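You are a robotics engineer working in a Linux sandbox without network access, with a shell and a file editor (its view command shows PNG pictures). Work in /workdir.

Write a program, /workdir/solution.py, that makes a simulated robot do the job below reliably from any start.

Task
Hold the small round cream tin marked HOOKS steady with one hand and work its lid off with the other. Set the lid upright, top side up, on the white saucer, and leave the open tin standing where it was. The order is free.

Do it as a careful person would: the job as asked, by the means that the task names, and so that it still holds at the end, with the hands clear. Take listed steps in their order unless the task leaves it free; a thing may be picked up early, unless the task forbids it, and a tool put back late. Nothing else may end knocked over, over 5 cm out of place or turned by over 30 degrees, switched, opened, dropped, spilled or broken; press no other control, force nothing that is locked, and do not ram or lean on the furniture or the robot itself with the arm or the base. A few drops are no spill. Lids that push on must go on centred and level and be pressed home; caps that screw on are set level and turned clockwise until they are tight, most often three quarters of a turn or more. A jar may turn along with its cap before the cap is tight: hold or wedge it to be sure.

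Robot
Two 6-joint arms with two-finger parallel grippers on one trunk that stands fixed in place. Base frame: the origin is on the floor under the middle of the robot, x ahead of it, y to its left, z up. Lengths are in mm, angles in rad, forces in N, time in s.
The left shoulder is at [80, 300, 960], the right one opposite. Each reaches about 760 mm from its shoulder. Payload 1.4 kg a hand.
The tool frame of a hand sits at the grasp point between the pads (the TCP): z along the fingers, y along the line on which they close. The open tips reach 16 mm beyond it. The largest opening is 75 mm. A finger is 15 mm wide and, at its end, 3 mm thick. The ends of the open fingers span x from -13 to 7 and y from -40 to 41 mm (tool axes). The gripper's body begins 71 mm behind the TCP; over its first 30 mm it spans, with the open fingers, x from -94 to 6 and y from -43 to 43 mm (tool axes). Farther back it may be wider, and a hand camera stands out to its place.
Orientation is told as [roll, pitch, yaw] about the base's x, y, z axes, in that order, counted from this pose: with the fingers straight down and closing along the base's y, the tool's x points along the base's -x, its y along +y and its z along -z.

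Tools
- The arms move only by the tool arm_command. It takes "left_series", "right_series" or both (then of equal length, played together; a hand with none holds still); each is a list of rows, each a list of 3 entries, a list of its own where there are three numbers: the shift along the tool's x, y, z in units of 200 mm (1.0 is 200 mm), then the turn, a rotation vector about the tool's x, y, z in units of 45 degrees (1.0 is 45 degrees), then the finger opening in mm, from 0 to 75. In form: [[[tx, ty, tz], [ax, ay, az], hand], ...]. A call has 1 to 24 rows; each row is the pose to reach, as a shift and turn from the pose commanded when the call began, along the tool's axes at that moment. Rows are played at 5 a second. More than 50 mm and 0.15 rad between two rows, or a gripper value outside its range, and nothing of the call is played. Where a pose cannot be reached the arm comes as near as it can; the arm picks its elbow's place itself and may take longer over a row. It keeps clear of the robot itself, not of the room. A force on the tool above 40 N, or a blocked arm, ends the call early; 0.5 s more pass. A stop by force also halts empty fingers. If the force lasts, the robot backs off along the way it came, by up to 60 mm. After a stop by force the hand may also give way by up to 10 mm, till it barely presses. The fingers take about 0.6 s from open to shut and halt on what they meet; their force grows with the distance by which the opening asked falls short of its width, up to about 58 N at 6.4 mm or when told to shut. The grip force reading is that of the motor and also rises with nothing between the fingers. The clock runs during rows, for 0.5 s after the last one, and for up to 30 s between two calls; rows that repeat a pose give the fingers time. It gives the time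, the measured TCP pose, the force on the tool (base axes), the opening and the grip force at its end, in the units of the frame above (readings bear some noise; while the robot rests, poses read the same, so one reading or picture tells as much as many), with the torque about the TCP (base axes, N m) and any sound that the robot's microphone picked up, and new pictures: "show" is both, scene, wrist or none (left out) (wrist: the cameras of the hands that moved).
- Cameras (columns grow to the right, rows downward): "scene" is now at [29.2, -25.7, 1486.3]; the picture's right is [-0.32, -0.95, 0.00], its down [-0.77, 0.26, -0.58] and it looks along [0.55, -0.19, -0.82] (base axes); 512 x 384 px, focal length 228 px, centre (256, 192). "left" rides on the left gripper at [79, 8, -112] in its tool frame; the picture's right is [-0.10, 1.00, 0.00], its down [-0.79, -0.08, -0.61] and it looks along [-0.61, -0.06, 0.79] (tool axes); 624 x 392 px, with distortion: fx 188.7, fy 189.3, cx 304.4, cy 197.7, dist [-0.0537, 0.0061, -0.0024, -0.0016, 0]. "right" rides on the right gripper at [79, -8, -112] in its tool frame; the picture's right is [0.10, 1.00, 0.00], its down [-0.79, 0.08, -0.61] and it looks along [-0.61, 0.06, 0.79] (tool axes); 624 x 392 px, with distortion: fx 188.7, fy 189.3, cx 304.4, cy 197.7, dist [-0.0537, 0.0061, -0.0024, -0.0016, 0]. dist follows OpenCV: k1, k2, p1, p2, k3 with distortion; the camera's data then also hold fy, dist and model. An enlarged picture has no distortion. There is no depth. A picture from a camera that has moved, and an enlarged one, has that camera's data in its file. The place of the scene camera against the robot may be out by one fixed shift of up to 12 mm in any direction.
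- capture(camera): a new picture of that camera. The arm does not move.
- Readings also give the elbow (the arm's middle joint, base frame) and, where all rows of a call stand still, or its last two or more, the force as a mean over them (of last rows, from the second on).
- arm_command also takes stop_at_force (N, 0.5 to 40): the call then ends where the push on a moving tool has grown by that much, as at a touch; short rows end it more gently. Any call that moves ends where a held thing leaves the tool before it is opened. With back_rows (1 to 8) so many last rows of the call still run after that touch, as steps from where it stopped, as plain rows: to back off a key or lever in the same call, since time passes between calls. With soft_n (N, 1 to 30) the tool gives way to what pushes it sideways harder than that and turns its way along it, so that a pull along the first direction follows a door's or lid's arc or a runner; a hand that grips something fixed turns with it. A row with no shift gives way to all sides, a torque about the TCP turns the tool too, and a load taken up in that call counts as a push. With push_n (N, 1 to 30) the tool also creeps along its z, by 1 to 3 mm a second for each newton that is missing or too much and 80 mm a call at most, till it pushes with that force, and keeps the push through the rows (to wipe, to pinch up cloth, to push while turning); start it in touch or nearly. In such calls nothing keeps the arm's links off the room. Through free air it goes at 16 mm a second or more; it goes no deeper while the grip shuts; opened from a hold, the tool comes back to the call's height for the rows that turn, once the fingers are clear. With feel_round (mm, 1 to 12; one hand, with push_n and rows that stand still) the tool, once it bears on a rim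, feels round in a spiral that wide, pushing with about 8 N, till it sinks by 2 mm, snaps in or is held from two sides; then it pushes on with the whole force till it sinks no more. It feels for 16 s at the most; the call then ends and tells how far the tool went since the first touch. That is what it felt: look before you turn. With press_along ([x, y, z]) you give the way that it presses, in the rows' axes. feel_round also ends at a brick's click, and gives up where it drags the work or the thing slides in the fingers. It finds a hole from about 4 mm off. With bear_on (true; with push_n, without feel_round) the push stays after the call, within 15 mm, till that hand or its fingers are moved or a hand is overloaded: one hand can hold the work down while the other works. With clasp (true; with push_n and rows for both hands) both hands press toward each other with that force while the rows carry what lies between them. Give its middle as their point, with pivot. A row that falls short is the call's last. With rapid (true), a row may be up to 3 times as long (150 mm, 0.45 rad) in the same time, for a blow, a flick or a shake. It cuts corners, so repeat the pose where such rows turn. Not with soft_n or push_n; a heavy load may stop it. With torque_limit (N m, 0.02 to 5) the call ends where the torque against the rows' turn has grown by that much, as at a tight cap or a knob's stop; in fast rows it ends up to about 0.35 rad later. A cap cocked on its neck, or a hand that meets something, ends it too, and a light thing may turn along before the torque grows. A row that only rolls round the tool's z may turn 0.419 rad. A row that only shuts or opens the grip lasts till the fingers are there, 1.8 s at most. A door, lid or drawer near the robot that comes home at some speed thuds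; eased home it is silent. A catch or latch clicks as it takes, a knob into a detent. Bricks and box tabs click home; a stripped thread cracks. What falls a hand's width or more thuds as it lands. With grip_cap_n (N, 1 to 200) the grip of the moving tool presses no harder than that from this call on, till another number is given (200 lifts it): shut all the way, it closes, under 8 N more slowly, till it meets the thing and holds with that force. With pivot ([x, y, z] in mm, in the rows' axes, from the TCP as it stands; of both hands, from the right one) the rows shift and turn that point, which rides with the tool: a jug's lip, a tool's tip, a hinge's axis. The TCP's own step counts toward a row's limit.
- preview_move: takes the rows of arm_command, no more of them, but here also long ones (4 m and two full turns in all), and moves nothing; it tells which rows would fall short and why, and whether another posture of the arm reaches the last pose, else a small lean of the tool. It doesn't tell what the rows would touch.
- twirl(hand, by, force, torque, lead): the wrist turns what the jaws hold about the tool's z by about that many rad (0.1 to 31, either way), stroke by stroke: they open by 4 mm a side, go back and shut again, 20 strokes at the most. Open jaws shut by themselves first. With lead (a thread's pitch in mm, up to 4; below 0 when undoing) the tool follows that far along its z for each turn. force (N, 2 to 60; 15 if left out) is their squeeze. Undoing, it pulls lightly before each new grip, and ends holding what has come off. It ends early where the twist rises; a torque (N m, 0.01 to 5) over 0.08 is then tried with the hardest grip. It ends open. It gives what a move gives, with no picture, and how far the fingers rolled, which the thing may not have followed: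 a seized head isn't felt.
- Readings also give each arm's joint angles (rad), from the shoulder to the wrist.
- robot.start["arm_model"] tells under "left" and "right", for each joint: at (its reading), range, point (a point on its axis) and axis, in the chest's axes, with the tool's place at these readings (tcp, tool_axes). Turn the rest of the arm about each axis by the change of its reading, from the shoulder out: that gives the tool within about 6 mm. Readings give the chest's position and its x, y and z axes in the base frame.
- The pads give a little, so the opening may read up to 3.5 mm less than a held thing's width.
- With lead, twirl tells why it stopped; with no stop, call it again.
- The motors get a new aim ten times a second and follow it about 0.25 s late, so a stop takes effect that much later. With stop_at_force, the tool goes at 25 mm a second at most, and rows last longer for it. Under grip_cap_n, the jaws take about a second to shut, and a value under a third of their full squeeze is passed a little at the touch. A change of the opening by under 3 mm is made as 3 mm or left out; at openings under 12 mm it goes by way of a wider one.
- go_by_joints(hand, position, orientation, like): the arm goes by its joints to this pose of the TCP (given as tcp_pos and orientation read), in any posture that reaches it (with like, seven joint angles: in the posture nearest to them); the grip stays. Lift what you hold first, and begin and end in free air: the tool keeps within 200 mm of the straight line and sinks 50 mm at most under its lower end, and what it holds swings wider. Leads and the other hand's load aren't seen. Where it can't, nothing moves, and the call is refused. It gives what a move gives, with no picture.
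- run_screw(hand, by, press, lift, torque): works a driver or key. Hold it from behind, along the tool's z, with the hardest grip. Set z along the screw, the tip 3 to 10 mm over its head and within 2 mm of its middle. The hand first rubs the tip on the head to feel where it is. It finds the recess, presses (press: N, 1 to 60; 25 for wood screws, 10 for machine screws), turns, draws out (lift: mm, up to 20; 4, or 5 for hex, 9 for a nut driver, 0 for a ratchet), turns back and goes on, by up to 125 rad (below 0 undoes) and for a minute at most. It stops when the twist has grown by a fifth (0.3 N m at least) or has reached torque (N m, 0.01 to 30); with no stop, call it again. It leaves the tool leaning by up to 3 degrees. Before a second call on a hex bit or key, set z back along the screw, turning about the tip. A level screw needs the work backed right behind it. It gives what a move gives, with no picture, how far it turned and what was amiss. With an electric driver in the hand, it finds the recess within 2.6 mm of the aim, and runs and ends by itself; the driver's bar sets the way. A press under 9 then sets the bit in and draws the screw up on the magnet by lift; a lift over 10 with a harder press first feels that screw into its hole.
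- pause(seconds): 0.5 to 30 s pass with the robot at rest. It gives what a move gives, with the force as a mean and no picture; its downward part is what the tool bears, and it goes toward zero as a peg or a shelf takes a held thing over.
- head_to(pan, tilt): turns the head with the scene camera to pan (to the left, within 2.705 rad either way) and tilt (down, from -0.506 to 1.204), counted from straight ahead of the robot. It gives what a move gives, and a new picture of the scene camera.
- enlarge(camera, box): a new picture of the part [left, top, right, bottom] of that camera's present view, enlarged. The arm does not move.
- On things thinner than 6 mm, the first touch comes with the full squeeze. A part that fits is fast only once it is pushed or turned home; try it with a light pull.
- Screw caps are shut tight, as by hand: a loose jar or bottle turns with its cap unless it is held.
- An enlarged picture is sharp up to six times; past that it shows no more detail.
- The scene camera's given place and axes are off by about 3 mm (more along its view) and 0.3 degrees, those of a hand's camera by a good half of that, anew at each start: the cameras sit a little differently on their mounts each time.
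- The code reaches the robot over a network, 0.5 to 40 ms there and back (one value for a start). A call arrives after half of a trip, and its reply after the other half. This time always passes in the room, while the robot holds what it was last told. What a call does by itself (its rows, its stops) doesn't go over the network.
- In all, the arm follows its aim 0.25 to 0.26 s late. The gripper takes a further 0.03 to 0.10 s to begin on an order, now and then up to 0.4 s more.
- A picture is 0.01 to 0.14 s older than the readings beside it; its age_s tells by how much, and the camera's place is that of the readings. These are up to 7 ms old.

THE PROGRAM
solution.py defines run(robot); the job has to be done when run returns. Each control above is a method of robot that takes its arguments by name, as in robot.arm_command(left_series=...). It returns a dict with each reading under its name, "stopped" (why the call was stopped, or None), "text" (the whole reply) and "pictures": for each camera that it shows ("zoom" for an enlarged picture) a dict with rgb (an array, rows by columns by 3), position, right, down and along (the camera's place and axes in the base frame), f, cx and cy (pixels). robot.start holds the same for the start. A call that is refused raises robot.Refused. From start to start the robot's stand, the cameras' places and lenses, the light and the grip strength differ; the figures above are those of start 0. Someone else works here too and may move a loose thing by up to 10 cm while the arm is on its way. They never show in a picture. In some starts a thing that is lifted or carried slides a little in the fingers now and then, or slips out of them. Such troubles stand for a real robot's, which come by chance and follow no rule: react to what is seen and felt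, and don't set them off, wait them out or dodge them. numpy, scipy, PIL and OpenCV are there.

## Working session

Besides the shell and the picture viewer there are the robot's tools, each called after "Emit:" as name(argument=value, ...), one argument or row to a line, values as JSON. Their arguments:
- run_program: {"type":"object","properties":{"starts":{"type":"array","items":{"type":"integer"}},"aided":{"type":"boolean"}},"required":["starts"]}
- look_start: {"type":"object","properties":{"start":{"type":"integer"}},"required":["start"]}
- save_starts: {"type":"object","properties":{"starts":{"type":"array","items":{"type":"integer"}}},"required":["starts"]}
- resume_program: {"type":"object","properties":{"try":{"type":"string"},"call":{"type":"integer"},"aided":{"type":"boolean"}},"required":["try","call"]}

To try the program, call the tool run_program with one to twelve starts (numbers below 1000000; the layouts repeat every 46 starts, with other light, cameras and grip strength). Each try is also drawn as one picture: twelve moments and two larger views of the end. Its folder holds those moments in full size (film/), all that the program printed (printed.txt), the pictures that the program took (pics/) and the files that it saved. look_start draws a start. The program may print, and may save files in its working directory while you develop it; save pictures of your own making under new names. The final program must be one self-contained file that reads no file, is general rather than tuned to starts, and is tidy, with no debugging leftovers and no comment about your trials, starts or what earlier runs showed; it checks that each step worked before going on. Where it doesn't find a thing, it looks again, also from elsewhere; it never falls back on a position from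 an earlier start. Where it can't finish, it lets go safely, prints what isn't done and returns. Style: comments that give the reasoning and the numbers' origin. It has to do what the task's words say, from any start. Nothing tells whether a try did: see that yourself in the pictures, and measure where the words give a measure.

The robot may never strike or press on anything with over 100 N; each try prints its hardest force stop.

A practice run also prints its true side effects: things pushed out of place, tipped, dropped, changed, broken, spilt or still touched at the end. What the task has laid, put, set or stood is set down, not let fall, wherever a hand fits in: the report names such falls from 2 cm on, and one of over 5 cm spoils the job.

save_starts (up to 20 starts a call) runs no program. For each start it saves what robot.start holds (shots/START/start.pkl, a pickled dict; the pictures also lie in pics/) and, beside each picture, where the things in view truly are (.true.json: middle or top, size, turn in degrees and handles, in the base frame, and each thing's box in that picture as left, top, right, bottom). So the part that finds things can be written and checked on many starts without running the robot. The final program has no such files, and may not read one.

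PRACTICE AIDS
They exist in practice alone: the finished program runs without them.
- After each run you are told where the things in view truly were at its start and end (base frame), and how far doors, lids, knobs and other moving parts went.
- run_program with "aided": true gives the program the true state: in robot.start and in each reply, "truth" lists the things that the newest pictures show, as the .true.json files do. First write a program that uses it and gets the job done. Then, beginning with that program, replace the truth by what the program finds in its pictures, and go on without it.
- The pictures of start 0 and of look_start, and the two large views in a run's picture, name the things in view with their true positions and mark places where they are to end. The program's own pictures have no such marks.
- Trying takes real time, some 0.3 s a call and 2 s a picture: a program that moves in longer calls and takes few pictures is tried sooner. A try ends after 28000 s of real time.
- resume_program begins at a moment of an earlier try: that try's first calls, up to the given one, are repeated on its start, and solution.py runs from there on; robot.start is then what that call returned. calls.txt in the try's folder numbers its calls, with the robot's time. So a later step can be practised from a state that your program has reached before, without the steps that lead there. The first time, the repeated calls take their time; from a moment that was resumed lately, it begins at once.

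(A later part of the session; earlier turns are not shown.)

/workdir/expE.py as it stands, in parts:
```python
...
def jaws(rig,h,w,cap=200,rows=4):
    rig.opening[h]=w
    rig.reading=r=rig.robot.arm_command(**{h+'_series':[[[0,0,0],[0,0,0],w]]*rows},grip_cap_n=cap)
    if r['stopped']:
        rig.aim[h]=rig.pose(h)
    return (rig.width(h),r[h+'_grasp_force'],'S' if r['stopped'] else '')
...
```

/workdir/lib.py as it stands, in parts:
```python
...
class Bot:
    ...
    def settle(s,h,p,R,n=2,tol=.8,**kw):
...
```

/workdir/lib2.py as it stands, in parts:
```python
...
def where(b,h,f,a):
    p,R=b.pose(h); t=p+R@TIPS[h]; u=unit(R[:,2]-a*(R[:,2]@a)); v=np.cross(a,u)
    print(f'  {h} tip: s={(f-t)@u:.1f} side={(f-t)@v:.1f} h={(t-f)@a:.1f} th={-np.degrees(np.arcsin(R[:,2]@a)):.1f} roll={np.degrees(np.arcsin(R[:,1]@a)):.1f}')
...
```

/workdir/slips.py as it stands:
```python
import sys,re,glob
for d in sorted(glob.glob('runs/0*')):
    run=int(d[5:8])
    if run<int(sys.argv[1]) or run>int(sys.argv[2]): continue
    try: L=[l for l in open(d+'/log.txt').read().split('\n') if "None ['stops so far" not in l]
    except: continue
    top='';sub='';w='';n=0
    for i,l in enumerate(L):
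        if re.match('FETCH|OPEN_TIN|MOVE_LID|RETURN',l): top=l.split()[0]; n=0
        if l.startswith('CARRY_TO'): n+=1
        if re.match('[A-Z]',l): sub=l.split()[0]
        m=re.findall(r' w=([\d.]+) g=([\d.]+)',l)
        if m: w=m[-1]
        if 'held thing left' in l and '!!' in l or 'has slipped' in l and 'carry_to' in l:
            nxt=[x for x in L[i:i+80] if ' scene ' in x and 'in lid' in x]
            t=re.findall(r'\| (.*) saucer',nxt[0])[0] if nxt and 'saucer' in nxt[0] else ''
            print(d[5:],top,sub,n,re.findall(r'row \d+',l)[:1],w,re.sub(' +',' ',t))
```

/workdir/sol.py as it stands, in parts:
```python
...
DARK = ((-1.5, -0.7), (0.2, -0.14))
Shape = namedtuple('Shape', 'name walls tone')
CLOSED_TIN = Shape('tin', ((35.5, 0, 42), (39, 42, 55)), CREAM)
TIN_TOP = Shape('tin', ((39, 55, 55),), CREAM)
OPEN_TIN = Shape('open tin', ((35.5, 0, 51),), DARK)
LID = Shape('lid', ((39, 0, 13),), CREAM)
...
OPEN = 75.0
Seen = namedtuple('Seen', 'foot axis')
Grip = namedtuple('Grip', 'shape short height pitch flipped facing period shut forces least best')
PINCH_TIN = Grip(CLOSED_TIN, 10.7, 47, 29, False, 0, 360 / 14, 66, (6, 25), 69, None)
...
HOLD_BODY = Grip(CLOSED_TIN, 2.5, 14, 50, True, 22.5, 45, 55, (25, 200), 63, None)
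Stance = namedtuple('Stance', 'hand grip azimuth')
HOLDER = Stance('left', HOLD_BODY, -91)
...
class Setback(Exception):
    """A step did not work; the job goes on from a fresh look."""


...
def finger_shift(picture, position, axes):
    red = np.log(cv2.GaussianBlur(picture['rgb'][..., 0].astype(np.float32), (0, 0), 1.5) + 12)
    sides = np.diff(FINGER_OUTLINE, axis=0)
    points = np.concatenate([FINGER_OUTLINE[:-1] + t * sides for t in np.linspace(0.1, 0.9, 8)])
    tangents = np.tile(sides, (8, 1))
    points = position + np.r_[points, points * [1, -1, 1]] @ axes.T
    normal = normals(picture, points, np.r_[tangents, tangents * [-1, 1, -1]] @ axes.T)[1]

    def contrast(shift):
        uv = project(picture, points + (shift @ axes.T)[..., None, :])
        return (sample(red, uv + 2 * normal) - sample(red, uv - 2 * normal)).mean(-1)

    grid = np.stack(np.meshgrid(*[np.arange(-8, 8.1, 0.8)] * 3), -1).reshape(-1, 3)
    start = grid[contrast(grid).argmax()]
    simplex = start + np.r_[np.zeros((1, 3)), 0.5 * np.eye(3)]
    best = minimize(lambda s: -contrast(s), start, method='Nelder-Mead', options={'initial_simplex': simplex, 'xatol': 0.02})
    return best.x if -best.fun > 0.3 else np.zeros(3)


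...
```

```bash
cd /workdir && sed -n 331,800p sol.py
```

```text
        joints = np.array(model['at'])

        def miss(angles):
            joints[free] = angles
            tcp, tool, _ = self.kinematics(hand, joints)
            return np.r_[tcp - position, 300 * turn_vector(tool @ axes.T)]

        return least_squares(miss, joints[free], bounds=limits[free].T + [[0.03], [-0.03]]).cost < 0.5

    def move(self, goals, step=30.0, hold=0, **options):
        legs = {}
        for hand, (position, axes) in goals.items():
            start, start_axes = self.aim[hand]
            legs[hand] = start, start_axes, position - start, turn_vector(axes @ start_axes.T)
        count = max(max(np.linalg.norm(leg[2]) / step, np.linalg.norm(leg[3]) / min(0.1, step / 200)) for leg in legs.values())
        shares = np.r_[np.linspace(0, 1, int(count) + 2)[1:], np.ones(hold)]
        for first in range(0, len(shares), 24):
            series = {}
            for hand, (start, start_axes, shift, swing) in legs.items():
                base, base_axes = self.aim[hand]
                poses = [(start + t * shift, turn(t * swing) @ start_axes) for t in shares[first:first + 24]]
                series[hand + '_series'] = [[(base_axes.T @ (p - base) / 200).tolist(),
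                                             (turn_vector(base_axes.T @ r) / (np.pi / 4)).tolist(),
                                             self.opening[hand]] for p, r in poses]
                self.aim[hand] = poses[-1]
            self.reading = self.robot.arm_command(**series, **options)
            if self.reading['stopped'] or 'out of reach' in self.reading['text']:
                self.aim.update({hand: self.pose(hand) for hand in goals})
                raise Setback(f"a move ended early ({self.reading['stopped'] or 'out of reach'})")

    def insist(self, hand, pose, *args, **options):
        for _ in range(3):
            try:
                return self.move({hand: pose}, *args, **options)
            except Setback:
                pass

    def set_jaws(self, hand, opening, force=200):
        self.opening[hand] = opening
        self.insist(hand, self.aim[hand], hold=5, grip_cap_n=force)

    def nudge(self, hand, position, axes):
        (now, now_axes), (aim, aim_axes) = self.pose(hand), self.aim[hand]
        jacobian = self.kinematics(hand, self.joints(hand))[2]
        missing = np.linalg.solve(jacobian, np.r_[position - now, turn_vector(axes @ now_axes.T)])
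        lead = np.linalg.solve(jacobian, np.r_[aim - now, turn_vector(aim_axes @ now_axes.T)])
        matters = np.abs(missing) * np.maximum(np.linalg.norm(jacobian[:3], axis=0), 100) > 0.5
        stuck = matters & (np.sign(missing) * lead < 0.5 * FRICTION)
        change = jacobian @ (missing + np.where(stuck, np.sign(missing) * 0.7 * FRICTION, lead))
        self.move({hand: (now + change[:3], turn(change[3:]) @ now_axes)})

    def go(self, hand, position, axes, step=12.0, tolerance=4.0):
        self.move({hand: (position, axes)}, step)
        for _ in range(5):
            now, now_axes = self.pose(hand)
            arrived = np.linalg.norm(np.r_[position - now, 50 * turn_vector(axes @ now_axes.T)]) < tolerance
            if arrived or self.bears_down(hand):
                break
            self.nudge(hand, position, axes)

    def strain(self, rises, rest):
        goals = {}
        for hand, rise in rises.items():
            (now, now_axes), (aim, aim_axes) = self.pose(hand), self.aim[hand]
            drift = (rest[hand][0] - now) * [1, 1, 0]
            goals[hand] = aim + 0.8 * drift + rise * UP, turn(0.8 * turn_vector(rest[hand][1] @ now_axes.T)) @ aim_axes
        self.move(goals, 8)

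    def jump(self, hand, position, axes):
        orientation = Rotation.from_matrix(axes @ np.diag([-1.0, 1, -1])).as_euler('xyz')
        stopped = self.robot.go_by_joints(hand=hand, position=position.tolist(), orientation=orientation.tolist(),
                                          like=self.joints(hand).tolist())['stopped']
        self.reading = self.robot.pause(seconds=1.0)
        self.aim[hand] = self.pose(hand) if stopped else (position, axes)
        if stopped:
            raise Setback(f'a move ended early ({stopped})')

    def turn_head(self, pan):
        self.reading = self.robot.head_to(pan=pan, tilt=0.8)
        self.head = self.reading['pictures']['scene']

    def view(self, camera):
        if camera not in HANDS:
            return self.head
        position, axes = self.pose(camera)
        view = dict(self.mount[camera])
        view.update({key: axes @ view[key] for key in ('position', 'right', 'down', 'along')})
        view['position'] = view['position'] + position
        return view

    def picture(self, camera, middle, half):
        view = self.view(camera)
        corners = middle + np.stack(np.meshgrid(*[(-1, 1)] * 3), -1).reshape(-1, 3) * half
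        corners += np.maximum(20 - (corners - view['position']) @ view['along'], 0)[:, None] * view['along']
        size = np.array(view['rgb'].shape[1::-1])
        uv = np.clip(project(view, corners), 0, size)
        span = size * max((np.ptp(uv, axis=0) / size).max(), 1 / 6)
        corner = np.clip((uv.min(0) + uv.max(0) - span) / 2, 0, size - span)
        box = np.r_[corner, corner + span].astype(int).tolist()
        picture = self.robot.enlarge(camera=camera, box=box)['pictures']['zoom']
        if camera in HANDS:
            picture['position'] = picture['position'] - self.pose(camera)[1] @ self.camera_error[camera]
        return picture

    def calibrate(self, hand):
        position, axes = self.pose(hand)
        picture = self.picture(hand, position + axes @ [-5, 0, 8], np.abs(axes) @ [12, 46, 12])
        self.camera_error[hand] = finger_shift(picture, position, axes)

    def look(self, camera, shape, near, half=CLOSE, lean=0.003, avoid=None, least=0.0):
        radius, _, height = shape.walls[-1]
        extent = np.array([radius, radius, height / 2])
        picture = self.picture(camera, near.foot + UP * height / 2, 0.8 * (extent + half))
        wide = max(half) >= 30
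        guess, score = search(picture, shape, near, half, lean, wide, avoid)
        if score < max(least, 0.45 if wide else 0.37):
            return None
        if pixel_size(picture, guess.foot) > 0.8:
            picture = self.picture(camera, guess.foot + UP * height / 2, extent + 5)
        self.last_picture = picture
        return refine(picture, shape, guess, lean)[0]


# --------------------------------------------------------------------- job

class Job:
    def __init__(self, robot):
        self.rig = Rig(robot)
        self.held = {}
        self.parked = set()
        self.label = None
        self.home = self.home_hand = self.home_label = None
        self.tin_is_home = True
        self.opened_at = None
        self.todo = ['open the tin', 'set the lid on the saucer']

    # -- looking

    def park(self):
        for hand, side in (('right', -1), ('left', 1)):
            if hand not in self.parked:
                self.rig.jump(hand, np.array([480.0, 470 * side, BENCH_Z + 140]), tool_axes(22 * side, 70))
                self.parked.add(hand)

    def find(self, camera, shape, middle=BENCH_MIDDLE, half=BENCH_HALF, **options):
        seen = self.rig.look(camera, shape, Seen(middle, UP), half, least=0 if shape is LID else 0.57, **options)
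        if seen is None:
            return None
        ray = seen.foot - self.rig.view(camera)['position']
        return Seen(seen.foot + ray * (middle[2] - seen.foot[2]) / ray[2], seen.axis)

    def viewpoints(self):
        for pan in (0, -0.35, 0.35):
            self.rig.turn_head(pan)
            yield 'scene'
        self.parked.discard('right')
        self.rig.jump('right', np.array([420.0, -130, BENCH_Z + 170]), tool_axes(10, 70))
        yield 'right'

    def survey(self):
        for camera in self.viewpoints():
            saucer = self.find(camera, SAUCER)
            if saucer is None:
                continue
            tin = self.opened_at and self.find(camera, OPEN_TIN)
            if tin:
                lid = (self.find(camera, LID, saucer.foot + SAUCER_WELL * UP, (38, 38, 15))
                       or self.find(camera, LID, avoid=tin.foot))
            else:
                closed = self.find(camera, CLOSED_TIN)
                if closed:
                    return saucer, closed, None
                tin = self.opened_at
                lid = tin and self.find(camera, LID, tin.foot + 46 * UP, (45, 45, 15), lean=ASKEW)
            if lid:
                return saucer, tin, lid
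        raise Setback('the tin, its lid or the saucer is not to be seen')

    def expect(self, hand, shape, near, *args, **kwargs):
        seen = self.rig.look(hand, shape, near, *args, **kwargs)
        if seen is None:
            raise Setback(f'the {hand} camera does not see the {shape.name} where it should be')
        return seen

    # -- gripping

    def outward(self, hand, point):
        x, y, _ = point - self.rig.robot.start['arm_model'][hand]['point'][0]
        return np.degrees(np.arctan2(y, x))

    def reachable(self, stances, place):
        for stance in stances:
            if self.rig.reaches(stance.hand, *grip_pose(stance, place, -3, 20)):
                return stance
        raise Setback(f'no hand reaches there with the {stances[0].grip.shape.name}')

    def stance_for(self, grip, place, hands=('right', 'left')):
        return self.reachable([Stance(hand, grip, self.outward(hand, place.foot)) for hand in hands], place)

    def square_up(self, stance, thing, swing):
        grip = stance.grip
        if grip.flipped:
            return stance
        self.label = None if grip.shape is LID else label_azimuth(self.rig.last_picture, thing, stance.azimuth)
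        if self.label is None:
            azimuths = [stance.azimuth + swing, stance.azimuth]
        else:
            azimuths = self.label + grip.facing + grip.period * np.arange(-5, 6)
            azimuths = sorted(azimuths, key=lambda azimuth: abs(azimuth - stance.azimuth))[:2]
        return self.reachable([stance._replace(azimuth=azimuth) for azimuth in azimuths], thing)

    def close_in(self, stance, shape, thing):
        rig, hand = self.rig, stance.hand
        for gaps in ((12, 6), (2.5, 0, 0), (0,), (0,), (0,)):
            for gap in gaps:
                rig.nudge(hand, *grip_pose(stance, thing, gap))
            thing = self.expect(hand, shape, thing)
            miss = grip_pose(stance, thing)[0] - rig.pose(hand)[0]
            if (np.abs([heading(stance.azimuth), heading(stance.azimuth + 90), UP] @ miss) < (1.4, 1.2, 2.5)).all():
                break
        return thing

    def squeeze(self, stance):
        for force in stance.grip.forces:
            self.rig.set_jaws(stance.hand, stance.grip.shut, force)
            if self.rig.width(stance.hand) < stance.grip.least:
                break
        return self.rig.width(stance.hand)

    def take(self, stance, thing):
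        rig, hand, grip = self.rig, stance.hand, stance.grip
        self.parked.discard(hand)
        first = grip._replace(pitch=np.clip(grip.pitch, 36, 44), short=82, height=max(grip.height + 62, 90))
        rig.jump(hand, *grip_pose(stance._replace(grip=first), Seen(thing.foot, UP)))
        thing = self.expect(hand, grip.shape, thing, (45, 45, 30), ASKEW if grip.shape is LID else 0.1)
        rig.go(hand, *grip_pose(stance, thing, 50, 28))
        thing = self.expect(hand, grip.shape, thing, lean=0.1)
        shape = TIN_TOP if grip.flipped else grip.shape
        for swing in (0, 0, 9, -9):
            trial = self.square_up(stance, thing, swing)
            rig.go(hand, *grip_pose(trial, thing, 20, 4), tolerance=3)
            thing = self.expect(hand, shape, thing)
            if self.home is None:
                self.home, self.home_hand, self.home_label = thing, hand, self.label
            thing = self.close_in(trial, shape, thing)
            width = self.squeeze(trial)
            excess = width - (grip.best or width)
            if width >= grip.least and (abs(excess) < 0.75 or swing < 0):
                thing = self.expect(hand, shape, thing)
                position, axes = rig.pose(hand)
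                self.held[hand] = Seen(axes.T @ (thing.foot - position), axes.T @ thing.axis)
                return trial, thing
            if width >= grip.least:
                short = stance.grip.short + np.clip(2 * excess, -1.5, 1.5)
                stance = stance._replace(grip=grip._replace(short=short))
            rig.set_jaws(hand, OPEN)
            rig.go(hand, *grip_pose(trial, thing, 22, 8))
            thing = self.expect(hand, shape, thing, (28, 28, 6))
        raise Setback(f'the {hand} hand gets no firm grip on the {shape.name}')

    # -- carrying

    def carry_to(self, stance, place, above, step):
        axes = grip_pose(stance, place)[1]
        pose = place.foot - axes @ self.held[stance.hand].foot, axes
        self.rig.go(stance.hand, pose[0] + above * UP, axes, step)
        if not self.rig.gripping(stance.hand):
            raise Setback(f'the load has slipped out of the {stance.hand} hand')
        return pose

    def lower(self, hand, rest):
        rig, stalled = self.rig, 0
        for _ in range(28):
            before = rig.pose(hand)[0][2]
            rig.strain({hand: -4}, {hand: rest})
            now = rig.pose(hand)[0][2]
            stalled = stalled + 1 if before - now < 1.2 else 0
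            if stalled >= (3 if now < rest[0][2] + 6 else 7) or (stalled and rig.bears_down(hand)):
                return
        raise Setback('found nothing to set the load on')

    def back_off(self, hand, back, up, step):
        position, axes = self.rig.aim[hand]
        way = -unit(axes[:, 2] * [1, 1, 0])
        flatter = turn(max(0, -axes[2, 2] - 0.68) * 1.5 * np.cross(UP, way) * (up > 30))
        self.rig.insist(hand, (position + back * way + up * UP, flatter @ axes), step)

    def unhand(self, hand):
        self.rig.insist(hand, self.rig.pose(hand), 6)
        self.rig.set_jaws(hand, OPEN)
        self.back_off(hand, 22, 9, 8)

    def rock(self, hand):
        rig = self.rig
        position, axes = rig.pose(hand)
        corner = position + axes @ [-5, 0, 16]
        for angle in (0.12, 0.2, 0.26):
            if rig.width(hand) > 72:
                tilt = turn(angle * axes[:, 1])
                rig.insist(hand, (corner + tilt @ (position - corner) - 3 * UP, tilt @ axes), 12)
                rig.insist(hand, (position - 3 * UP, axes), 12)

    def set_down(self, stance, place):
        rig, hand = self.rig, stance.hand
        for again in range(4):
            self.lower(hand, self.carry_to(stance, place, 8, 6))
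            if again:
                self.rock(hand)
            self.unhand(hand)
            if stance.grip.short < 0:
                break
            rig.set_jaws(hand, 68.5)
            if not rig.gripping(hand):
                rig.set_jaws(hand, OPEN)
                break
        else:
            raise Setback('the load sticks between the fingers')
        self.back_off(hand, 58, 56, 20)

    def carry_tin(self, stance, tin, place, label):
        self.tin_is_home = False
        outward = self.outward(stance.hand, place.foot)
        wanted = outward if None in (label, self.label) else stance.azimuth + label - self.label
        turned = self.reachable([stance._replace(azimuth=a) for a in np.linspace(wanted, outward, 5)], place)
        self.carry_to(stance, tin, 16, 6)
        self.carry_to(turned, place, 16, 12)
        self.set_down(turned, place)
        tin = self.expect(stance.hand, stance.grip.shape, place, (30, 30, 20))
        self.tin_is_home = apart(tin.foot, self.home.foot) < 10

    def lay_lid(self, hand, saucer):
        for _ in range(3):
            stance = self.stance_for(PINCH_LID, saucer, [hand])
            self.carry_to(stance, saucer, 48, 18)
            expected, saucer = saucer, self.expect(hand, SAUCER, saucer, (125, 125, 22), 0.08)
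            if apart(saucer.foot, expected.foot) < 25:
                break
        self.set_down(stance, Seen(saucer.foot + SAUCER_WELL * UP - 8 * heading(stance.azimuth), saucer.axis))

    def pull_lid(self):
        rig = self.rig
        rest = {hand: rig.pose(hand) for hand in HANDS}

        def parted():
            return (rig.pose('right')[0] - rest['right'][0] - rig.pose('left')[0] + rest['left'][0])[2]

        position, axes = rest['right']
        ahead = np.cross(axes[:, 1], UP)
        gaps = [0.0]
        for tilt in (0, 1, 2, 3, 4, 5, 6, 6) + (2, 6) * 4:
            prying = turn(np.radians(tilt) * (axes[:, 1] + ahead)) @ axes
            rig.strain({'left': -7, 'right': 7}, dict(rest, right=(position, prying)))
            gaps.append(parted())
            if 'pop' in rig.reading['text'] or (gaps[-1] > 12 and np.diff(gaps).max() > 4):
                break
        rig.opening['right'] = PINCH_LID.shut
        rig.move({'left': rest['left'], 'right': (position - 6 * ahead + max(gaps[-1], 36) * UP, axes)}, 10)
        if parted() < 14 or not all(map(rig.gripping, HANDS)):
            raise Setback('the lid has not come off')
        foot, axis = self.held['right']
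        self.held['right'] = Seen(foot + LID_SEAT * axis, axis)

    # -- the steps

    def fetch_tin(self, tin):
        hand = 'left' if tin.foot[1] > 30 else 'right'
        stance, tin = self.take(self.stance_for(PINCH_TIN, tin, [hand]), tin)
        self.carry_tin(stance, tin, Seen(np.r_[WORK_SPOT[:2], tin.foot[2]], tin.axis), WORK_LABEL)

    def open_tin(self, tin, saucer):
        self.take(HOLDER, tin)
        stance, seen = self.take(PULLER, tin)
        self.opened_at, tin = tin, seen
        self.pull_lid()
        self.carry_to(stance, Seen(tin.foot + 85 * heading(HOLDER.azimuth), tin.axis), LID_SEAT + 30, 16)
        self.lay_lid(stance.hand, Seen(np.r_[saucer.foot[:2], tin.foot[2]], tin.axis))
        self.release('left')

    def move_lid(self, lid, saucer):
        on_tin = lid.foot[2] > BENCH_Z + 30
        stance = Stance('right', PINCH_LID, 76) if on_tin else self.stance_for(PINCH_LID, lid)
        stance, lid = self.take(stance, lid)
        self.carry_to(stance, lid, 30, 8)
        self.lay_lid(stance.hand, saucer)

    def return_tin(self, tin):
        stance, tin = self.take(self.stance_for(CARRY_BODY, tin, [self.home_hand]), tin)
        self.carry_tin(stance, tin, self.home, self.home_label)

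    def release(self, hand):
        self.unhand(hand)
        self.back_off(hand, 58, 56, 20)

    def let_go(self):
        rig = self.rig
        for hand in sorted(set(HANDS) - self.parked, key=lambda h: (rig.gripping(h), h == 'left')):
            if rig.gripping(hand):
                position, axes = rig.pose(hand)
                try:
                    self.lower(hand, (position - 100 * UP, axes))
                except Setback:
                    pass
            self.release(hand)

    def next_step(self):
        self.park()
        saucer, tin, lid = self.survey()
        inverted = lid and upside_down(self.rig.last_picture, lid)
        undone = {'open the tin': lid is None,
                  'set the lid on the saucer': lid is None or inverted or apart(lid.foot, saucer.foot) > 35,
                  'put the tin back': self.home is not None and (not self.tin_is_home or apart(tin.foot, self.home.foot) > 45)}
        self.todo = [part for part in undone if undone[part]]
        if undone['open the tin'] and apart(tin.foot, WORK_SPOT) > 30:
            self.fetch_tin(tin)
        elif undone['open the tin']:
            self.open_tin(tin, saucer)
        elif undone['set the lid on the saucer'] and not inverted:
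            self.move_lid(lid, saucer)
        elif undone['put the tin back']:
            self.return_tin(tin)
        elif inverted:
            raise Setback('the lid lies upside down, and this pinch cannot turn it over')

    def run(self):
        self.park()
        for hand in HANDS:
            self.rig.calibrate(hand)
        setbacks = 0
        for _ in range(20):
            try:
                self.next_step()
                setbacks = 0
            except (Setback, self.rig.robot.Refused) as trouble:
                print('setback:', trouble)
                self.let_go()
                setbacks += 1
            if not self.todo or setbacks == 6:
                break
        print('not done, or not seen to be done: ' + ', '.join(self.todo) if self.todo else 'done')


def run(robot):
    Job(robot).run()
```

```bash
cd /workdir && cat dbg.py; python3 slips.py 70 70; cat lg.sh
```

```text
# ---- debugging hooks
import pickle, traceback, re
np.set_printoptions(precision=1,suppress=True,linewidth=200)
LOG=open('log.txt','w'); SHOTS=[]; STATE={}
def L(*a): print(*a,file=LOG); LOG.flush()
NAMES={v:k for k,v in list(globals().items()) if k in('CLOSED_TIN','OPEN_TIN','LID','TIN_TOP','SAUCER')}
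class Spy:
    def __init__(s,r): s.r=r; s.start=r.start; s.Refused=r.Refused; s.n=0
    def __getattr__(s,k):
        def f(**kw):
            r=getattr(s.r,k)(**kw); s.n+=1; STATE['n']=s.n
            if 'time' in r: STATE['t']=r['time']
            if k=='enlarge': STATE['truth']=r.get('truth')
            x=[l for l in r['text'].split('\n') if not l.startswith(('stops so far','left_','right_','chest','head pan','time:','left joints','right joints'))]
            if k in('arm_command','go_by_joints') and (x or r['stopped']): L('   !!',s.n,STATE.get('t'),r['stopped'],x)
            return r
        return f
def tru():
    return ' '.join(f"{t['name'][-6:]}{np.array(t['centre'])}y{t['yaw']:.0f}t{t['tilt']}" for t in STATE.get('truth') or [] if 'tin' in t['name'] or 'saucer' in t['name'])
def st(r,h):
    p,R=r.pose(h); c,Rc=r.aim[h]
    return f"{h[0]} p={p} p-aim={p-c} rot={np.degrees(turn_vector(R@Rc.T))} F={np.array(r.reading[h+'_contact_force'])} w={r.width(h)} g={r.reading[h+'_grasp_force']}"
def wrap(o,name,after,before=None):
    f=o[name] if isinstance(o,dict) else getattr(o,name)
    def g(*a,**k):
        n=STATE.get('n',0)
        if before: before(*a,**k)
        try: r=f(*a,**k)
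        except Setback as e: L('   xx',name,e); raise
        STATE['dn']=STATE.get('n',0)-n; after(r,*a,**k); return r
    if isinstance(o,dict): o[name]=g
    else: setattr(o,name,g)
def keep(r,pic,shape,guess,lean):
    SHOTS.append(dict(name=NAMES[shape],pic=pic,guess=tuple(guess),seen=tuple(r[0]),share=r[1],truth=STATE.get('truth'),t=STATE.get('t'),n=STATE['n'],search=STATE.get('search')))
    STATE['fit']=f"#{len(SHOTS)-1} {NAMES[shape]} {r[0].foot} ax{np.degrees(r[0].axis[:2])} q={r[1]:.2f}"
def keeps(r,pic,shape,near,half,lean,by_colour,avoid=None):
    q=STATE.get('search')
    if q and q['pic'] is pic and q['score']>r[1]: return
    STATE['search']=dict(pic=pic,near=tuple(near),half=half,score=r[1],lean=lean); STATE['fit']=f"{NAMES[shape]} {r[0].foot}"
    if r[1]<(.45 if by_colour else .37) and (shape is not OPEN_TIN or pic['position'][2]<1300): keep((r[0],0),pic,shape,near,0)
wrap(globals(),'refine',keep); wrap(globals(),'search',keeps)
wrap(Rig,'look',lambda r,s,cam,*a,**k: L('  look',STATE['n'],cam,STATE.get('fit'),f"sc={STATE['search']['score']:.2f}",(GEO(s,cam,r) if cam!='scene' else '') if r else 'NONE','|',tru()))
wrap(Rig,'go',lambda r,s,h,p,R,*a,**k: L('  go',STATE['n'],STATE['t'],f"n={STATE['dn']} err={p-s.pose(h)[0]} {np.degrees(turn_vector(R@s.pose(h)[1].T))}",st(s,h)))
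wrap(Rig,'jump',lambda r,s,h,*a: L('  jump',STATE['n'],st(s,h)))
wrap(Rig,'set_jaws',lambda r,s,h,*a: L('  jaws',STATE['n'],a,st(s,h)))
wrap(Rig,'calibrate',lambda r,s,h: L('calib',h,s.camera_error[h]))
def mv(r,s,goals,*a,**k):
    if STATE.get('v'): L('    mv',STATE['n'],' | '.join(st(s,h) for h in goals))
wrap(Rig,'move',mv)
def GEO(rig,h,thing):
    p,R=rig.pose(h); t=p+R@([6,0,16] if R[2,0]>0 else [-5,0,16]); f,a=thing; u=unit(R[:,2]-a*(R[:,2]@a))
    return f's={(f-t)@u:.1f} side={(f-t)@np.cross(a,u):.1f} h={(t-f)@a:.1f} th={-np.degrees(np.arcsin(R[:,2]@a)):.1f} roll={np.degrees(np.arcsin(R[:,1]@a)):.1f} w={rig.width(h)}'
wrap(Job,'take',lambda r,s,*a: L('  held',r[0].hand,f'az={r[0].azimuth:.0f}',GEO(s.rig,r[0].hand,r[1])))
for nm in ('take','set_down','pull_lid','release','lay_lid','carry_to','park','let_go','lower','fetch_tin','open_tin','move_lid','return_tin','rock'):
    def b(*a,nm=nm,**k): L(nm.upper(),STATE.get('n'),STATE.get('t'),[round(float(x.azimuth)) for x in a[1:] if isinstance(x,Stance)]); STATE['v']=nm in('pull_lid','lower')
    def af(r,s,*a,nm=nm,**k):
        STATE['v']=False
        if nm=='pull_lid': print('pull',STATE['dn'],s.rig.width('right'),s.rig.reading['right_grasp_force'])
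        if nm=='rock': print('rock',s.rig.width(a[0]))
    wrap(Job,nm,af,b)
def sq(r,s,st_):
    h=st_.hand; L('  SQ',h,NAMES[st_.grip.shape],r,s.rig.width(h))
    if r<st_.grip.least or abs(r-(st_.grip.best or r))>=.75: print('regrip',h,NAMES[st_.grip.shape],s.rig.width(h),STATE['dn'])
wrap(Job,'squeeze',sq)
wrap(globals(),'label_azimuth',lambda r,p,t,a: L('  label',r,a))
wrap(Job,'close_in',lambda r,s,st_,*a: L('  CLOSE',f'az={st_.azimuth:.1f} n={STATE["dn"]}',GEO(s.rig,st_.hand,r)))
def ud(r,picture,lid):
    away = unit(np.cross(np.cross(lid.axis, lid.foot - picture['position']), lid.axis))
    strip = np.arange(35)[:, None, None] * away + np.arange(-6, 7, 2)[:, None] * np.cross(lid.axis, away)
    grey = sample(picture['rgb'].mean(2), project(picture, lid.foot + 13 * lid.axis + strip)).mean(1)
    q=grey[24:].min()/np.median(grey[:15]); L('  inverted',r,round(q,2),tru())
    if q<.9: print('shade',round(q,2),tru().replace('  ',' ')[:62])
wrap(globals(),'upside_down',ud)
_run=run
def run(robot):
    try: _run(Spy(robot))
    except Exception as e: L(traceback.format_exc()); print('EXC',repr(e))
    finally: pickle.dump(SHOTS,open('shots.pkl','wb'))
070_start60 RETURN_TIN CARRY_TO 2 ['row 5'] ('64.7', '23.2') tin[543. 21. 886.]y-72t0 in lid[ 634. -253. 875.]y-137t0
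070_start60 RETURN_TIN CARRY_TO 2 ['row 5'] ('64.7', '22.6') tin[553. 13. 886.]y-73t0 in lid[ 634. -253. 875.]y-137t0
070_start60 RETURN_TIN CARRY_TO 2 ['row 5'] ('65.0', '23.3') tin[552. 9. 886.]y-87t0 in lid[ 634. -253. 875.]y-137t0
070_start68 RETURN_TIN CARRY_TO 1 ['row 1'] ('65.0', '23.3') tin[530. 16. 886.]y-74t0 in lid[ 630. -299. 874.]y-137t0
070_start68 RETURN_TIN CARRY_TO 1 ['row 1'] ('65.0', '22.1') tin[524. 17. 886.]y-75t0 in lid[ 630. -299. 874.]y-137t0
070_start68 RETURN_TIN CARRY_TO 2 ['row 11'] ('65.0', '23.7') tin[586. -42. 886.]y-88t0 in lid[ 630. -299. 874.]y-137t0
#!/bin/bash
# short view of a log: lg.sh RUN [from] [to]
sed -n "${2:-1},${3:-9999}p" runs/$1/log.txt | grep -v "look [0-9]* scene\|^  jump\|^PARK" | sed -e 's/ saucer\[[^]]*\]y-*[0-9]*t[0-9]*//' -e 's/p=\[[^]]*\] p-aim/pa/' -e 's/rot=\[[^]]*\] //' -e 's/CLOSED_TIN/CT/' -e 's/  */ /g' | cut -c1-${W:-230}
```

```bash
mkdir -p /workdir/parts && cd /workdir && cp sol.py sol_v11.py && cat > parts/a.py <<'EOF'
"""Take the lid off the HOOKS tin and lay it, top side up, on the saucer.

The plan follows from the sizes. The lid (78 mm) is wider than the jaws open (75 mm), so the fingertips pinch it
from the side, on a chord short of its middle. The body (71 mm) just fits between the jaws. To hold the body below
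the lid a hand must lie low with its camera upward, and in that posture the arm reaches only the near part of the
bench. So the tin is

  1. fetched to a spot that both hands reach,
  2. held by its body with the left hand, while the right one pries the lid off and lays it on the saucer,
  3. stood back where it was found, turned as it was.

Before each step the hands move aside and the bench is surveyed, and what is seen decides what comes next. That
checks the last step, and takes the job up again after a slip or after someone has moved a thing. The arms' readings
are off by more than a grip tolerates, so every grip is steered by the hand's own camera.

Lengths are in mm and forces in N. Azimuths and pitches are in degrees, other angles in rad unless noted.
"""
from collections import namedtuple

import cv2
import numpy as np
from scipy.optimize import least_squares, minimize
from scipy.spatial.transform import Rotation

UP = np.array([0.0, 0.0, 1.0])

# ---------------------------------------------------------------- the robot

HANDS = ('left', 'right')
OPEN = 75.0
# The outline of an open fingertip as its hand's camera sees it, in tool axes.
FINGER_OUTLINE = np.array([[6, 43.6, 0], [6, 40.7, 16], [6, 37.8, 16], [-5, 37.8, 16], [-19.3, 37.8, 0]])
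# How far the aim has to lead each joint before it overcomes its friction, from the shoulder to the wrist.
JOINT_DEAD_BAND = np.array([3, 8, 7, 6, 3.5, 2]) * 1e-3

# ---------------------------------------------------------------- the bench and the things

BENCH_Z = 860.0
# The box that is searched (middle and half sizes): the bench top from its front edge out to the arms' reach.
BENCH_MIDDLE = np.array([640.0, -100.0, BENCH_Z])
BENCH_HALF = (160, 340, 20)
# Near enough for the low, holding hand, and still most of a tin's width inside the bench's front edge.
WORK_SPOT = np.array([535.0, 20.0, BENCH_Z])

# Lower and upper bounds on a top face's (log brightness, log red/blue), counted from the bench's wood so that the
# light cancels out. All are less red than wood; cream and white are brighter, the shaded inside of the tin is not.
CREAM = ((0.15, -0.7), (1.0, -0.14))
WHITE = ((0.15, -0.7), (1.0, -0.27))
DARK = ((-1.5, -0.7), (0.2, -0.14))

# A thing is a stack of cylinder walls, each (radius, bottom, top), with heights above its foot.
Shape = namedtuple('Shape', 'name walls tone')
CLOSED_TIN = Shape('tin', ((35.5, 0, 42), (39, 42, 55)), CREAM)
TIN_TOP = Shape('tin', ((39, 55, 55),), CREAM)  # all that shows to a camera close above it
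OPEN_TIN = Shape('open tin', ((35.5, 0, 51),), DARK)
LID = Shape('lid', ((39, 0, 13),), CREAM)
SAUCER = Shape('saucer', ((70, 11.5, 15),), WHITE)
LID_SEAT = 42  # the lid's lower edge above the tin's foot
SAUCER_WELL = 10  # the saucer's floor above its foot

Seen = namedtuple('Seen', 'foot axis')  # the middle of a thing's underside, and its upright axis
CLOSE = (12, 12, 12)  # search box round a thing just seen: 6 degrees of wrist error at the camera's 120 mm range
ASKEW = 0.33  # the lean of a lid that lies with one edge 25 mm higher than the other

# ---------------------------------------------------------------- the grips

# short, height:  the fingertips' lower corners stop so far short of the thing's axis, so high above its foot
# pitch:          of the fingers below level; the camera hangs under the hand, so a lower grip has to be steeper
# flipped:        the hand is rolled over, camera upward
# facing, period: the walls are faceted (lid 14 flats, body 8), and the jaws sit firmly only square on two flats,
#                 that is at an azimuth of label + facing + n * period
# shut, forces:   the opening asked for, and force caps applied in turn; a light first touch does not shoot the
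#                 round thing out ahead
# least, best:    below the least width the jaws have slid off; best is the width to go for, where it matters
Grip = namedtuple('Grip', 'shape short height pitch flipped facing period shut forces least best')
# 10.7 mm short of the lid's middle its chord is the jaws' 75 mm. Asking for 66 mm instead of 0 makes the squeeze
# fade if the pinch slides back to a shorter chord, so that it does not push itself off.
PINCH_TIN = Grip(CLOSED_TIN, 10.7, 47, 29, False, 0, 360 / 14, 66, (6, 25), 69, None)
# Prying needs the hardest grip, low on the skirt. The best width is that chord less the pads' give: deeper in, the
# lid wedges in the open jaws, and farther out it slides.
PULL_LID = PINCH_TIN._replace(height=45.5, pitch=40, shut=60, forces=(6, 25, 200), best=72.35)
# The loose lid is light and has no label to square up on, so it is taken more gently still.
PINCH_LID = PINCH_TIN._replace(shape=LID, short=11.5, height=8, pitch=40, forces=(4, 12, 25))
# The body is 65 mm over its flats, so here the jaws can reach its middle. It is held well below the lid's skirt.
CARRY_BODY = Grip(OPEN_TIN, -5, 43, 29, False, 22.5, 45, 55, (25,), 63, None)
HOLD_BODY = Grip(CLOSED_TIN, 2.5, 14, 50, True, 22.5, 45, 55, (25, 200), 63, None)

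Stance = namedtuple('Stance', 'hand grip azimuth')  # the azimuth is the way that the fingers point
# For the opening the hands face each other across the tin, as squarely as their wrists allow. With the label at 18
# degrees both meet flats: 69 is about 18 + 2 * 360 / 14, and -91 about 18 + 22.5 - 3 * 45.
HOLDER = Stance('left', HOLD_BODY, -91)
PULLER = Stance('right', PULL_LID, 69)
WORK_LABEL = 18


class Setback(Exception):
    """A step did not work; the job goes on from a fresh look."""


# ---------------------------------------------------------------- geometry

def unit(v):
    return v / np.linalg.norm(v, axis=-1, keepdims=True)


def turn(vector):
    return Rotation.from_rotvec(vector).as_matrix()


def turn_vector(matrix):
    return Rotation.from_matrix(matrix).as_rotvec()


def heading(azimuth):
    return np.array([np.cos(np.radians(azimuth)), np.sin(np.radians(azimuth)), 0.0])


def apart(a, b):
    """The level distance between points."""
    return np.linalg.norm((a - b)[..., :2], axis=-1)


def tool_axes(azimuth, pitch, flipped=False):
    """The tool's x, y, z as columns, with the jaws closing along a level line."""
    z = heading(azimuth) * np.cos(np.radians(pitch)) - UP * np.sin(np.radians(pitch))
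    y = heading(azimuth + (-90 if flipped else 90))
    return np.column_stack([np.cross(y, z), y, z])


def grip_pose(stance, thing, back=0, up=0):
    """The TCP's position and axes for a stance on a thing, drawn back and raised by so much."""
    grip = stance.grip
    # The hand leans with the thing, but flattens by 7 degrees at most, which keeps its camera off the bench.
    lean = turn(np.cross(UP, thing.axis))
    steeper = max(-np.degrees(thing.axis @ heading(stance.azimuth)) - 7, 0)
    axes = lean @ tool_axes(stance.azimuth, grip.pitch + steeper, grip.flipped)
    corner = [6, 0, 16] if grip.flipped else [-5, 0, 16]  # the lower corner of FINGER_OUTLINE's tip
    offset = (grip.height + up) * UP - (grip.short + back) * heading(stance.azimuth)
    return thing.foot + lean @ offset - axes @ corner, axes


# ---------------------------------------------------------------- vision
# There is no depth, but the sizes are known: fitting a thing's outline to the edges in one picture gives its place
# and its lean. All pictures are enlarged ones, which have no distortion.

def project(picture, points):
    d = points - picture['position']
    across = np.stack([d @ picture['right'], d @ picture['down']], -1)
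    return picture['f'] * across / (d @ picture['along'])[..., None] + [picture['cx'], picture['cy']]


def pixel_size(picture, point):
    return (point - picture['position']) @ picture['along'] / picture['f']


def sample(image, uv):
    """The image's values between pixels; a pixel's middle lies half a pixel past its index."""
    grid = (uv - 0.5).astype(np.float32).reshape(-1, uv.shape[-2], 2)
    values = cv2.remap(image, grid[..., 0], grid[..., 1], cv2.INTER_LINEAR, borderMode=cv2.BORDER_REPLICATE)
    return values.reshape(uv.shape[:-1] + image.shape[2:])


def normals(picture, points, tangents):
    """Points of an edge in the picture, and the directions across the edge there."""
    uv = project(picture, points)
    return uv, unit(project(picture, points + 0.1 * tangents) - uv)[..., ::-1] * [-1, 1]


def outline(picture, shape, foot, axis, n=24):
    """The edges that a shape shows: each wall's two sides and the near half of its lower rim, and the top rim."""
    walls = shape.walls
    foot = foot[..., None, :]
    to_eye = picture['position'] - foot
    eye_height = to_eye @ axis
    toward = to_eye - eye_height[..., None] * axis
    distance = np.linalg.norm(toward, axis=-1)
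    toward = toward / distance[..., None]
    aside = np.cross(axis, toward)
    points, tangents = [], []

    def add(radius, z, angle, upright=False):
        c, s = np.cos(angle)[..., None], np.sin(angle)[..., None]
        points.append(foot + radius * (c * toward + s * aside) + np.asarray(z)[..., None] * axis)
        tangents.append(np.broadcast_to(axis, points[-1].shape) if upright else c * aside - s * toward)

    for (radius, low, high), above in zip(walls, walls[1:] + (None,)):
        if high == low:
            continue
        limit = np.arccos(np.minimum(radius / distance, 0.99))  # where the line of sight grazes the wall
        add(radius, low, limit * np.linspace(-0.9, 0.9, n))
        if above:  # a wider wall above hides the top of this one
            high = high - np.maximum(eye_height - high, 0) / distance * np.sqrt(above[0] ** 2 - radius ** 2)
        count = max(3, n * (walls[0][2] - low) // 70)
        heights = low + (high - low) * np.arange(1, count + 1) / (count + 1)
        for side in (-1, 1):
            add(radius, heights, side * limit + np.zeros(count), True)
    add(walls[-1][0], walls[-1][2], (np.arange(2 * n) + 0.5) * np.pi / n)
    return normals(picture, np.concatenate(points, -2), np.concatenate(tangents, -2))


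def log_rgb(picture, blur):
    """In logarithms, light and colour cast drop out of every difference; the 12 damps the grain in the dark."""
    return np.log(cv2.GaussianBlur(picture['rgb'].astype(np.float32), (0, 0), blur) + 12)


def colours(picture, blur):
    """Brightness and two hues. The hues weigh more, as a shaded cream wall can be just as bright as the wood."""
    log = log_rgb(picture, blur)
    return np.dstack([log.mean(2), 4 * (log[..., 0] - log[..., 1]), 2 * (log[..., 1] - log[..., 2])])


def edge_maps(picture, blur):
    """For each of 12 directions, how much each pixel is an edge across it (0 to 1), with a border of zeros."""
    image = colours(picture, blur)
    gx, gy = (cv2.Sobel(image, -1, dx, 1 - dx) * blur / 8 for dx in (1, 0))
    strength = np.stack([np.linalg.norm(gx * np.cos(a) + gy * np.sin(a), axis=2) for a in np.arange(12) * np.pi / 12])
    # Contrast at right angles counts against an edge, so that clutter does not score; and the score saturates at
    # a few per cent of contrast, so that a whole faint outline beats a piece of a strong one.
    strength = np.maximum(strength - 1.5 * np.roll(strength, 6, 0), 0)
    return np.pad(strength / (strength + 0.03), ((0, 0), (1, 1), (1, 1)))


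def top_tone(picture, shape, feet, axis):
    """The tone of the top face for each candidate foot, against the wood (the redder half of the picture)."""
    log = log_rgb(picture, 1.5)
    tones = np.dstack([log.mean(2), log[..., 0] - log[..., 2]])
    wood = tones[tones[..., 1] > np.median(tones[..., 1])]
    radius, _, top = shape.walls[-1]
    ring = np.array([np.cross(axis, heading(angle)) for angle in range(0, 360, 30)])
    face = sample(tones, project(picture, feet[:, None] + top * axis + 0.75 * radius * ring))
    return np.median(face, 1) - np.median(wood, 0)


def tilted(shape, seen, tilt):
    """The thing tilted by two angles about its middle."""
    first = unit(np.cross(seen.axis, heading(0)))
    axis = unit(seen.axis + tilt[0] * first + tilt[1] * np.cross(seen.axis, first))
    return Seen(seen.foot + shape.walls[-1][2] / 2 * (seen.axis - axis), axis)


def search(picture, shape, near, half, lean, by_colour, avoid):
    """Try the outline all over a box; give the best pose, and the share of its outline that lies on edges."""
    pixel = pixel_size(picture, near.foot)
    grain = max(1.2 * pixel, 1.0)
    maps = edge_maps(picture, grain / pixel)

    def score(feet, axis):
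        uv, normal = outline(picture, shape, feet, axis, 12)
        direction = np.round(np.arctan2(normal[..., 1], normal[..., 0]) * 12 / np.pi).astype(int) % 12
        pixels = np.clip(uv + 1, 0, np.array(maps.shape[:0:-1]) - 1).astype(int)
        return maps[direction, pixels[..., 1], pixels[..., 0]].mean(1)

    # Across the view a step is about the width of a blurred edge; along it, 3.5 % moves a rim just as little.
    ray = near.foot - picture['position']
    across = unit(np.cross(ray, picture['down']))
    frame = np.array([across, np.cross(unit(ray), across), unit(ray)])
    steps = 1.5 * grain, 1.5 * grain, 0.035 * np.linalg.norm(ray)
    ranges = [np.arange(-(e // s), e // s + 1) * s for e, s in zip(np.abs(frame) @ half, steps)]
    offsets = np.stack(np.meshgrid(*ranges), -1).reshape(-1, 3) @ frame
    feet = near.foot + offsets[(np.abs(offsets) <= half).all(1)]
    if avoid is not None:  # the rim of the tin, which stands there, would pass for the lid's
        feet = feet[apart(feet, avoid) > 60]
    scores = np.concatenate([score(part, near.axis) for part in np.array_split(feet, len(feet) // 4000 + 1)])
    # Colour and lean cost more, so only the best places are tried for them.
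    feet = feet[np.argsort(-scores)[:3000]]
    if by_colour:
        tone = top_tone(picture, shape, feet, near.axis)
        feet = feet[((tone > shape.tone[0]) & (tone < shape.tone[1])).all(1)]
    if len(feet) == 0:
        return near, 0.0
    angles = np.linspace(-lean, lean, 5) if lean > 0.01 else [0]
    poses = [tilted(shape, Seen(feet, near.axis), (a, b)) for a in angles for b in angles]
    scores = np.array([score(*pose) for pose in poses])
    pose, foot = np.unravel_index(scores.argmax(), scores.shape)
    return Seen(poses[pose].foot[foot], poses[pose].axis), scores.max()


def refine(picture, shape, guess, lean):
    """Fit the outline to a fraction of a pixel; lean is about how far the axis may differ from the guess."""
    pixel = pixel_size(picture, guess.foot)
    blur = max(0.8, 0.3 / pixel)
    image = colours(picture, blur)

    def pose(x):
        return tilted(shape, Seen(guess.foot + x[:3], guess.axis), x[3:])

    x = np.zeros(5)
    for width in (4, 3, 2, 1.3, 1):  # mm to either side, from the search's coarseness down
        # Along each normal, take the peak of contrast that is both strong and near.
        window = max(width / pixel, 2.0)
        shifts, step = np.linspace(-1.5 * window, 1.5 * window, 41, retstep=True)
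        uv, normal = outline(picture, shape, *pose(x))
        lines = uv[:, None] + shifts[:, None] * normal[:, None]
        beside = max(0.5, 0.5 / pixel) * normal[:, None, ::-1] * [1, -1]
        profile = np.mean([sample(image, lines + k * beside) for k in range(-2, 3)], 0)
        slope = np.linalg.norm(np.gradient(profile, axis=1), axis=2) / step
        peak = (slope[:, 1:-1] >= slope[:, 2:]) & (slope[:, 1:-1] >= slope[:, :-2])
        merit = np.sqrt(slope[:, 1:-1]) * peak * np.exp(-0.85 * (shifts[1:-1] / window) ** 2)
        best = merit.argmax(1) + 1
        before, top, after = (slope[np.arange(len(uv)), best + k] for k in (-1, 0, 1))
        found = shifts[best] + step * (before - after) / 2 / np.minimum(before - 2 * top + after, -1e-9)
        edges = uv + found[:, None] * normal
        # Faint edges weigh less. Those next to something half as bright as the thing belong to a black finger.
        inside = ((uv > 2) & (uv < np.array(image.shape[1::-1]) - 2)).all(1)
        finger = profile[..., 0].min(1) < np.median(profile[:, 20, 0]) - 0.75
        weight = top * blur / (top * blur + 0.012) * (merit.max(1) > 0) * inside * ~finger
        scatter = max(0.25 * width, 0.4 * pixel)

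        def cost(x):  # a Cauchy loss, so that stray edges hardly pull
            miss = ((outline(picture, shape, *pose(x))[0] - edges) * normal).sum(1) * pixel / scatter
            return np.r_[weight * np.sign(miss) * np.sqrt(np.log1p(miss ** 2)), x[3:] / lean]

        x = least_squares(cost, x, x_scale=[1, 1, 1, 0.02, 0.02], max_nfev=15).x
    return pose(x)


def label_azimuth(picture, tin, azimuth):
    """The azimuth of a hand that faces the label squarely, or None if no lettering shows from this azimuth."""
    # The lettering lies between 10 and 30 mm up the wall, and reaches 43.6 degrees to either side of its middle.
    angles = azimuth + np.arange(-58, 58.1, 0.5)
    wall = np.array([[z * UP - 35.5 * heading(angle) for angle in angles] for z in range(10, 31)])
    grey = sample(picture['rgb'].mean(2), project(picture, tin.foot + wall @ turn(np.cross(UP, tin.axis)).T))
    ink = angles[grey.min(0) < 0.5 * grey.max(0)]
    if len(ink) < 20:
        return None
    # Go by the end that is nearer to the middle of the view; the other may be round the bend.
    return ink[-1] - 43.6 if ink[0] + ink[-1] < 2 * azimuth else ink[0] + 43.6


def upside_down(picture, lid):
    """A lid's top is evenly lit; its hollow side shows the far wall in shade, darker by a quarter or more."""
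    away = unit(np.cross(np.cross(lid.axis, lid.foot - picture['position']), lid.axis))
    strip = np.arange(35)[:, None, None] * away + np.arange(-6, 7, 2)[:, None] * np.cross(lid.axis, away)
    grey = sample(picture['rgb'].mean(2), project(picture, lid.foot + 13 * lid.axis + strip)).mean(1)
    return grey[24:].min() < 0.75 * np.median(grey[:15])


def finger_shift(picture, position, axes):
    """How far the open fingers appear from their known place (tool axes): the error in the camera's mount."""
    red = log_rgb(picture, 1.5)[..., 0]  # black fingers stand out most against wood in red
    sides = np.diff(FINGER_OUTLINE, axis=0)
    points = np.concatenate([FINGER_OUTLINE[:-1] + t * sides for t in np.linspace(0.1, 0.9, 8)])
    tangents = np.tile(sides, (8, 1))
    points = position + np.r_[points, points * [1, -1, 1]] @ axes.T
    normal = normals(picture, points, np.r_[tangents, tangents * [-1, 1, -1]] @ axes.T)[1]

    def contrast(shift):
        uv = project(picture, points + (shift @ axes.T)[..., None, :])
        return (sample(red, uv + 2 * normal) - sample(red, uv - 2 * normal)).mean(-1)

    # 8 mm each way is several times the mount's stated error. Without a clear outline, keep the given place.
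    grid = np.stack(np.meshgrid(*[np.arange(-8, 8.1, 0.8)] * 3), -1).reshape(-1, 3)
    first = grid[contrast(grid).argmax()]
    options = {'initial_simplex': first + np.r_[np.zeros((1, 3)), 0.5 * np.eye(3)], 'xatol': 0.02}
    best = minimize(lambda shift: -contrast(shift), first, method='Nelder-Mead', options=options)
    return best.x if -best.fun > 0.3 else np.zeros(3)


EOF
cat > parts/b.py <<'EOF'
# ---------------------------------------------------------------- arms and cameras

class Rig:
    """The robot's controls in base-frame poses (position, axes), with allowance for its soft joints."""

    def __init__(self, robot):
        self.robot = robot
        self.reading = robot.start
        self.aim = {hand: self.pose(hand) for hand in HANDS}  # as last commanded: the next rows count from it
        self.opening = {hand: OPEN for hand in HANDS}
        self.mount = {}  # each hand's camera in its tool's axes
        for hand in HANDS:
            position, axes = self.pose(hand)
            camera = dict(robot.start['pictures'][hand])
            camera['position'] = camera['position'] - position
            camera.update({key: axes.T @ camera[key] for key in ('position', 'right', 'down', 'along')})
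            self.mount[hand] = camera
        self.mount_error = {}
        self.head = self.last_picture = robot.start['pictures']['scene']

    # -- readings

    def pose(self, hand):
        axes = Rotation.from_euler('xyz', self.reading[hand + '_orientation']).as_matrix() @ np.diag([-1.0, 1, -1])
        return np.array(self.reading[hand + '_tcp_pos']), axes

    def joints(self, hand):
        return np.array(self.reading[hand + '_joint angles'])

    def width(self, hand):
        return self.reading[hand + '_gripper_width']

    def gripping(self, hand):
        """No grip asks for the jaws to shut fully, so empty ones reach their opening and bear next to no force."""
        return self.opening[hand] < OPEN and self.reading[hand + '_grasp_force'] > 6

    def bears_down(self, hand):
        """Friction leaves a free tool a centimetre or so off its aim; twice that above it, it rests on something."""
        return self.pose(hand)[0][2] - self.aim[hand][0][2] > 24

    def kinematics(self, hand, joints):
        """The tool's position, axes and Jacobian at these joint angles, from the robot's own arm model."""
        model = self.robot.start['arm_model'][hand]
        axes, origin = np.eye(3), np.array(self.reading['chest position'])
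        hinges, points = [], []
        for hinge, point, at, angle in zip(model['axis'], model['point'], model['at'], joints):
            if any(hinge):  # one of the seven entries is a dummy
                hinges.append(axes @ hinge)
                points.append(axes @ point + origin)
                axes = axes @ turn(np.array(hinge) * (angle - at))
                origin = points[-1] - axes @ point
        tcp = axes @ model['tcp'] + origin
        jacobian = np.vstack([np.cross(hinges, tcp - np.array(points)).T, np.array(hinges).T])
        return tcp, axes @ np.array(model['tool_axes']).T, jacobian

    def reaches(self, hand, position, axes):
        """Whether the arm gets within a millimetre of the pose, with every joint 0.03 rad inside its range."""
        model = self.robot.start['arm_model'][hand]
        limits = np.array(model['range'])
        free = limits[:, 1] > limits[:, 0]
        joints = np.array(model['at'])

        def miss(angles):
            joints[free] = angles
            tcp, tool, _ = self.kinematics(hand, joints)
            return np.r_[tcp - position, 300 * turn_vector(tool @ axes.T)]

        return least_squares(miss, joints[free], bounds=limits[free].T + [[0.03], [-0.03]]).cost < 0.5

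    # -- moving

    def move(self, goals, step=30.0, hold=0, **options):
        """Move the aims of the named hands in straight lines, by up to step mm a row, then hold for some rows."""
        legs, count = {}, 0
        for hand, (position, axes) in goals.items():
            origin, origin_axes = self.aim[hand]
            shift, swing = position - origin, turn_vector(axes @ origin_axes.T)
            legs[hand] = origin, origin_axes, shift, swing
            count = max(count, np.linalg.norm(shift) / step, np.linalg.norm(swing) / min(0.1, step / 200))
        shares = np.r_[np.linspace(0, 1, int(count) + 2)[1:], np.ones(hold)]
        for first in range(0, len(shares), 24):  # a call takes 24 rows, in units of 200 mm and 45 degrees
            series = {}
            for hand, (origin, origin_axes, shift, swing) in legs.items():
                base, base_axes = self.aim[hand]
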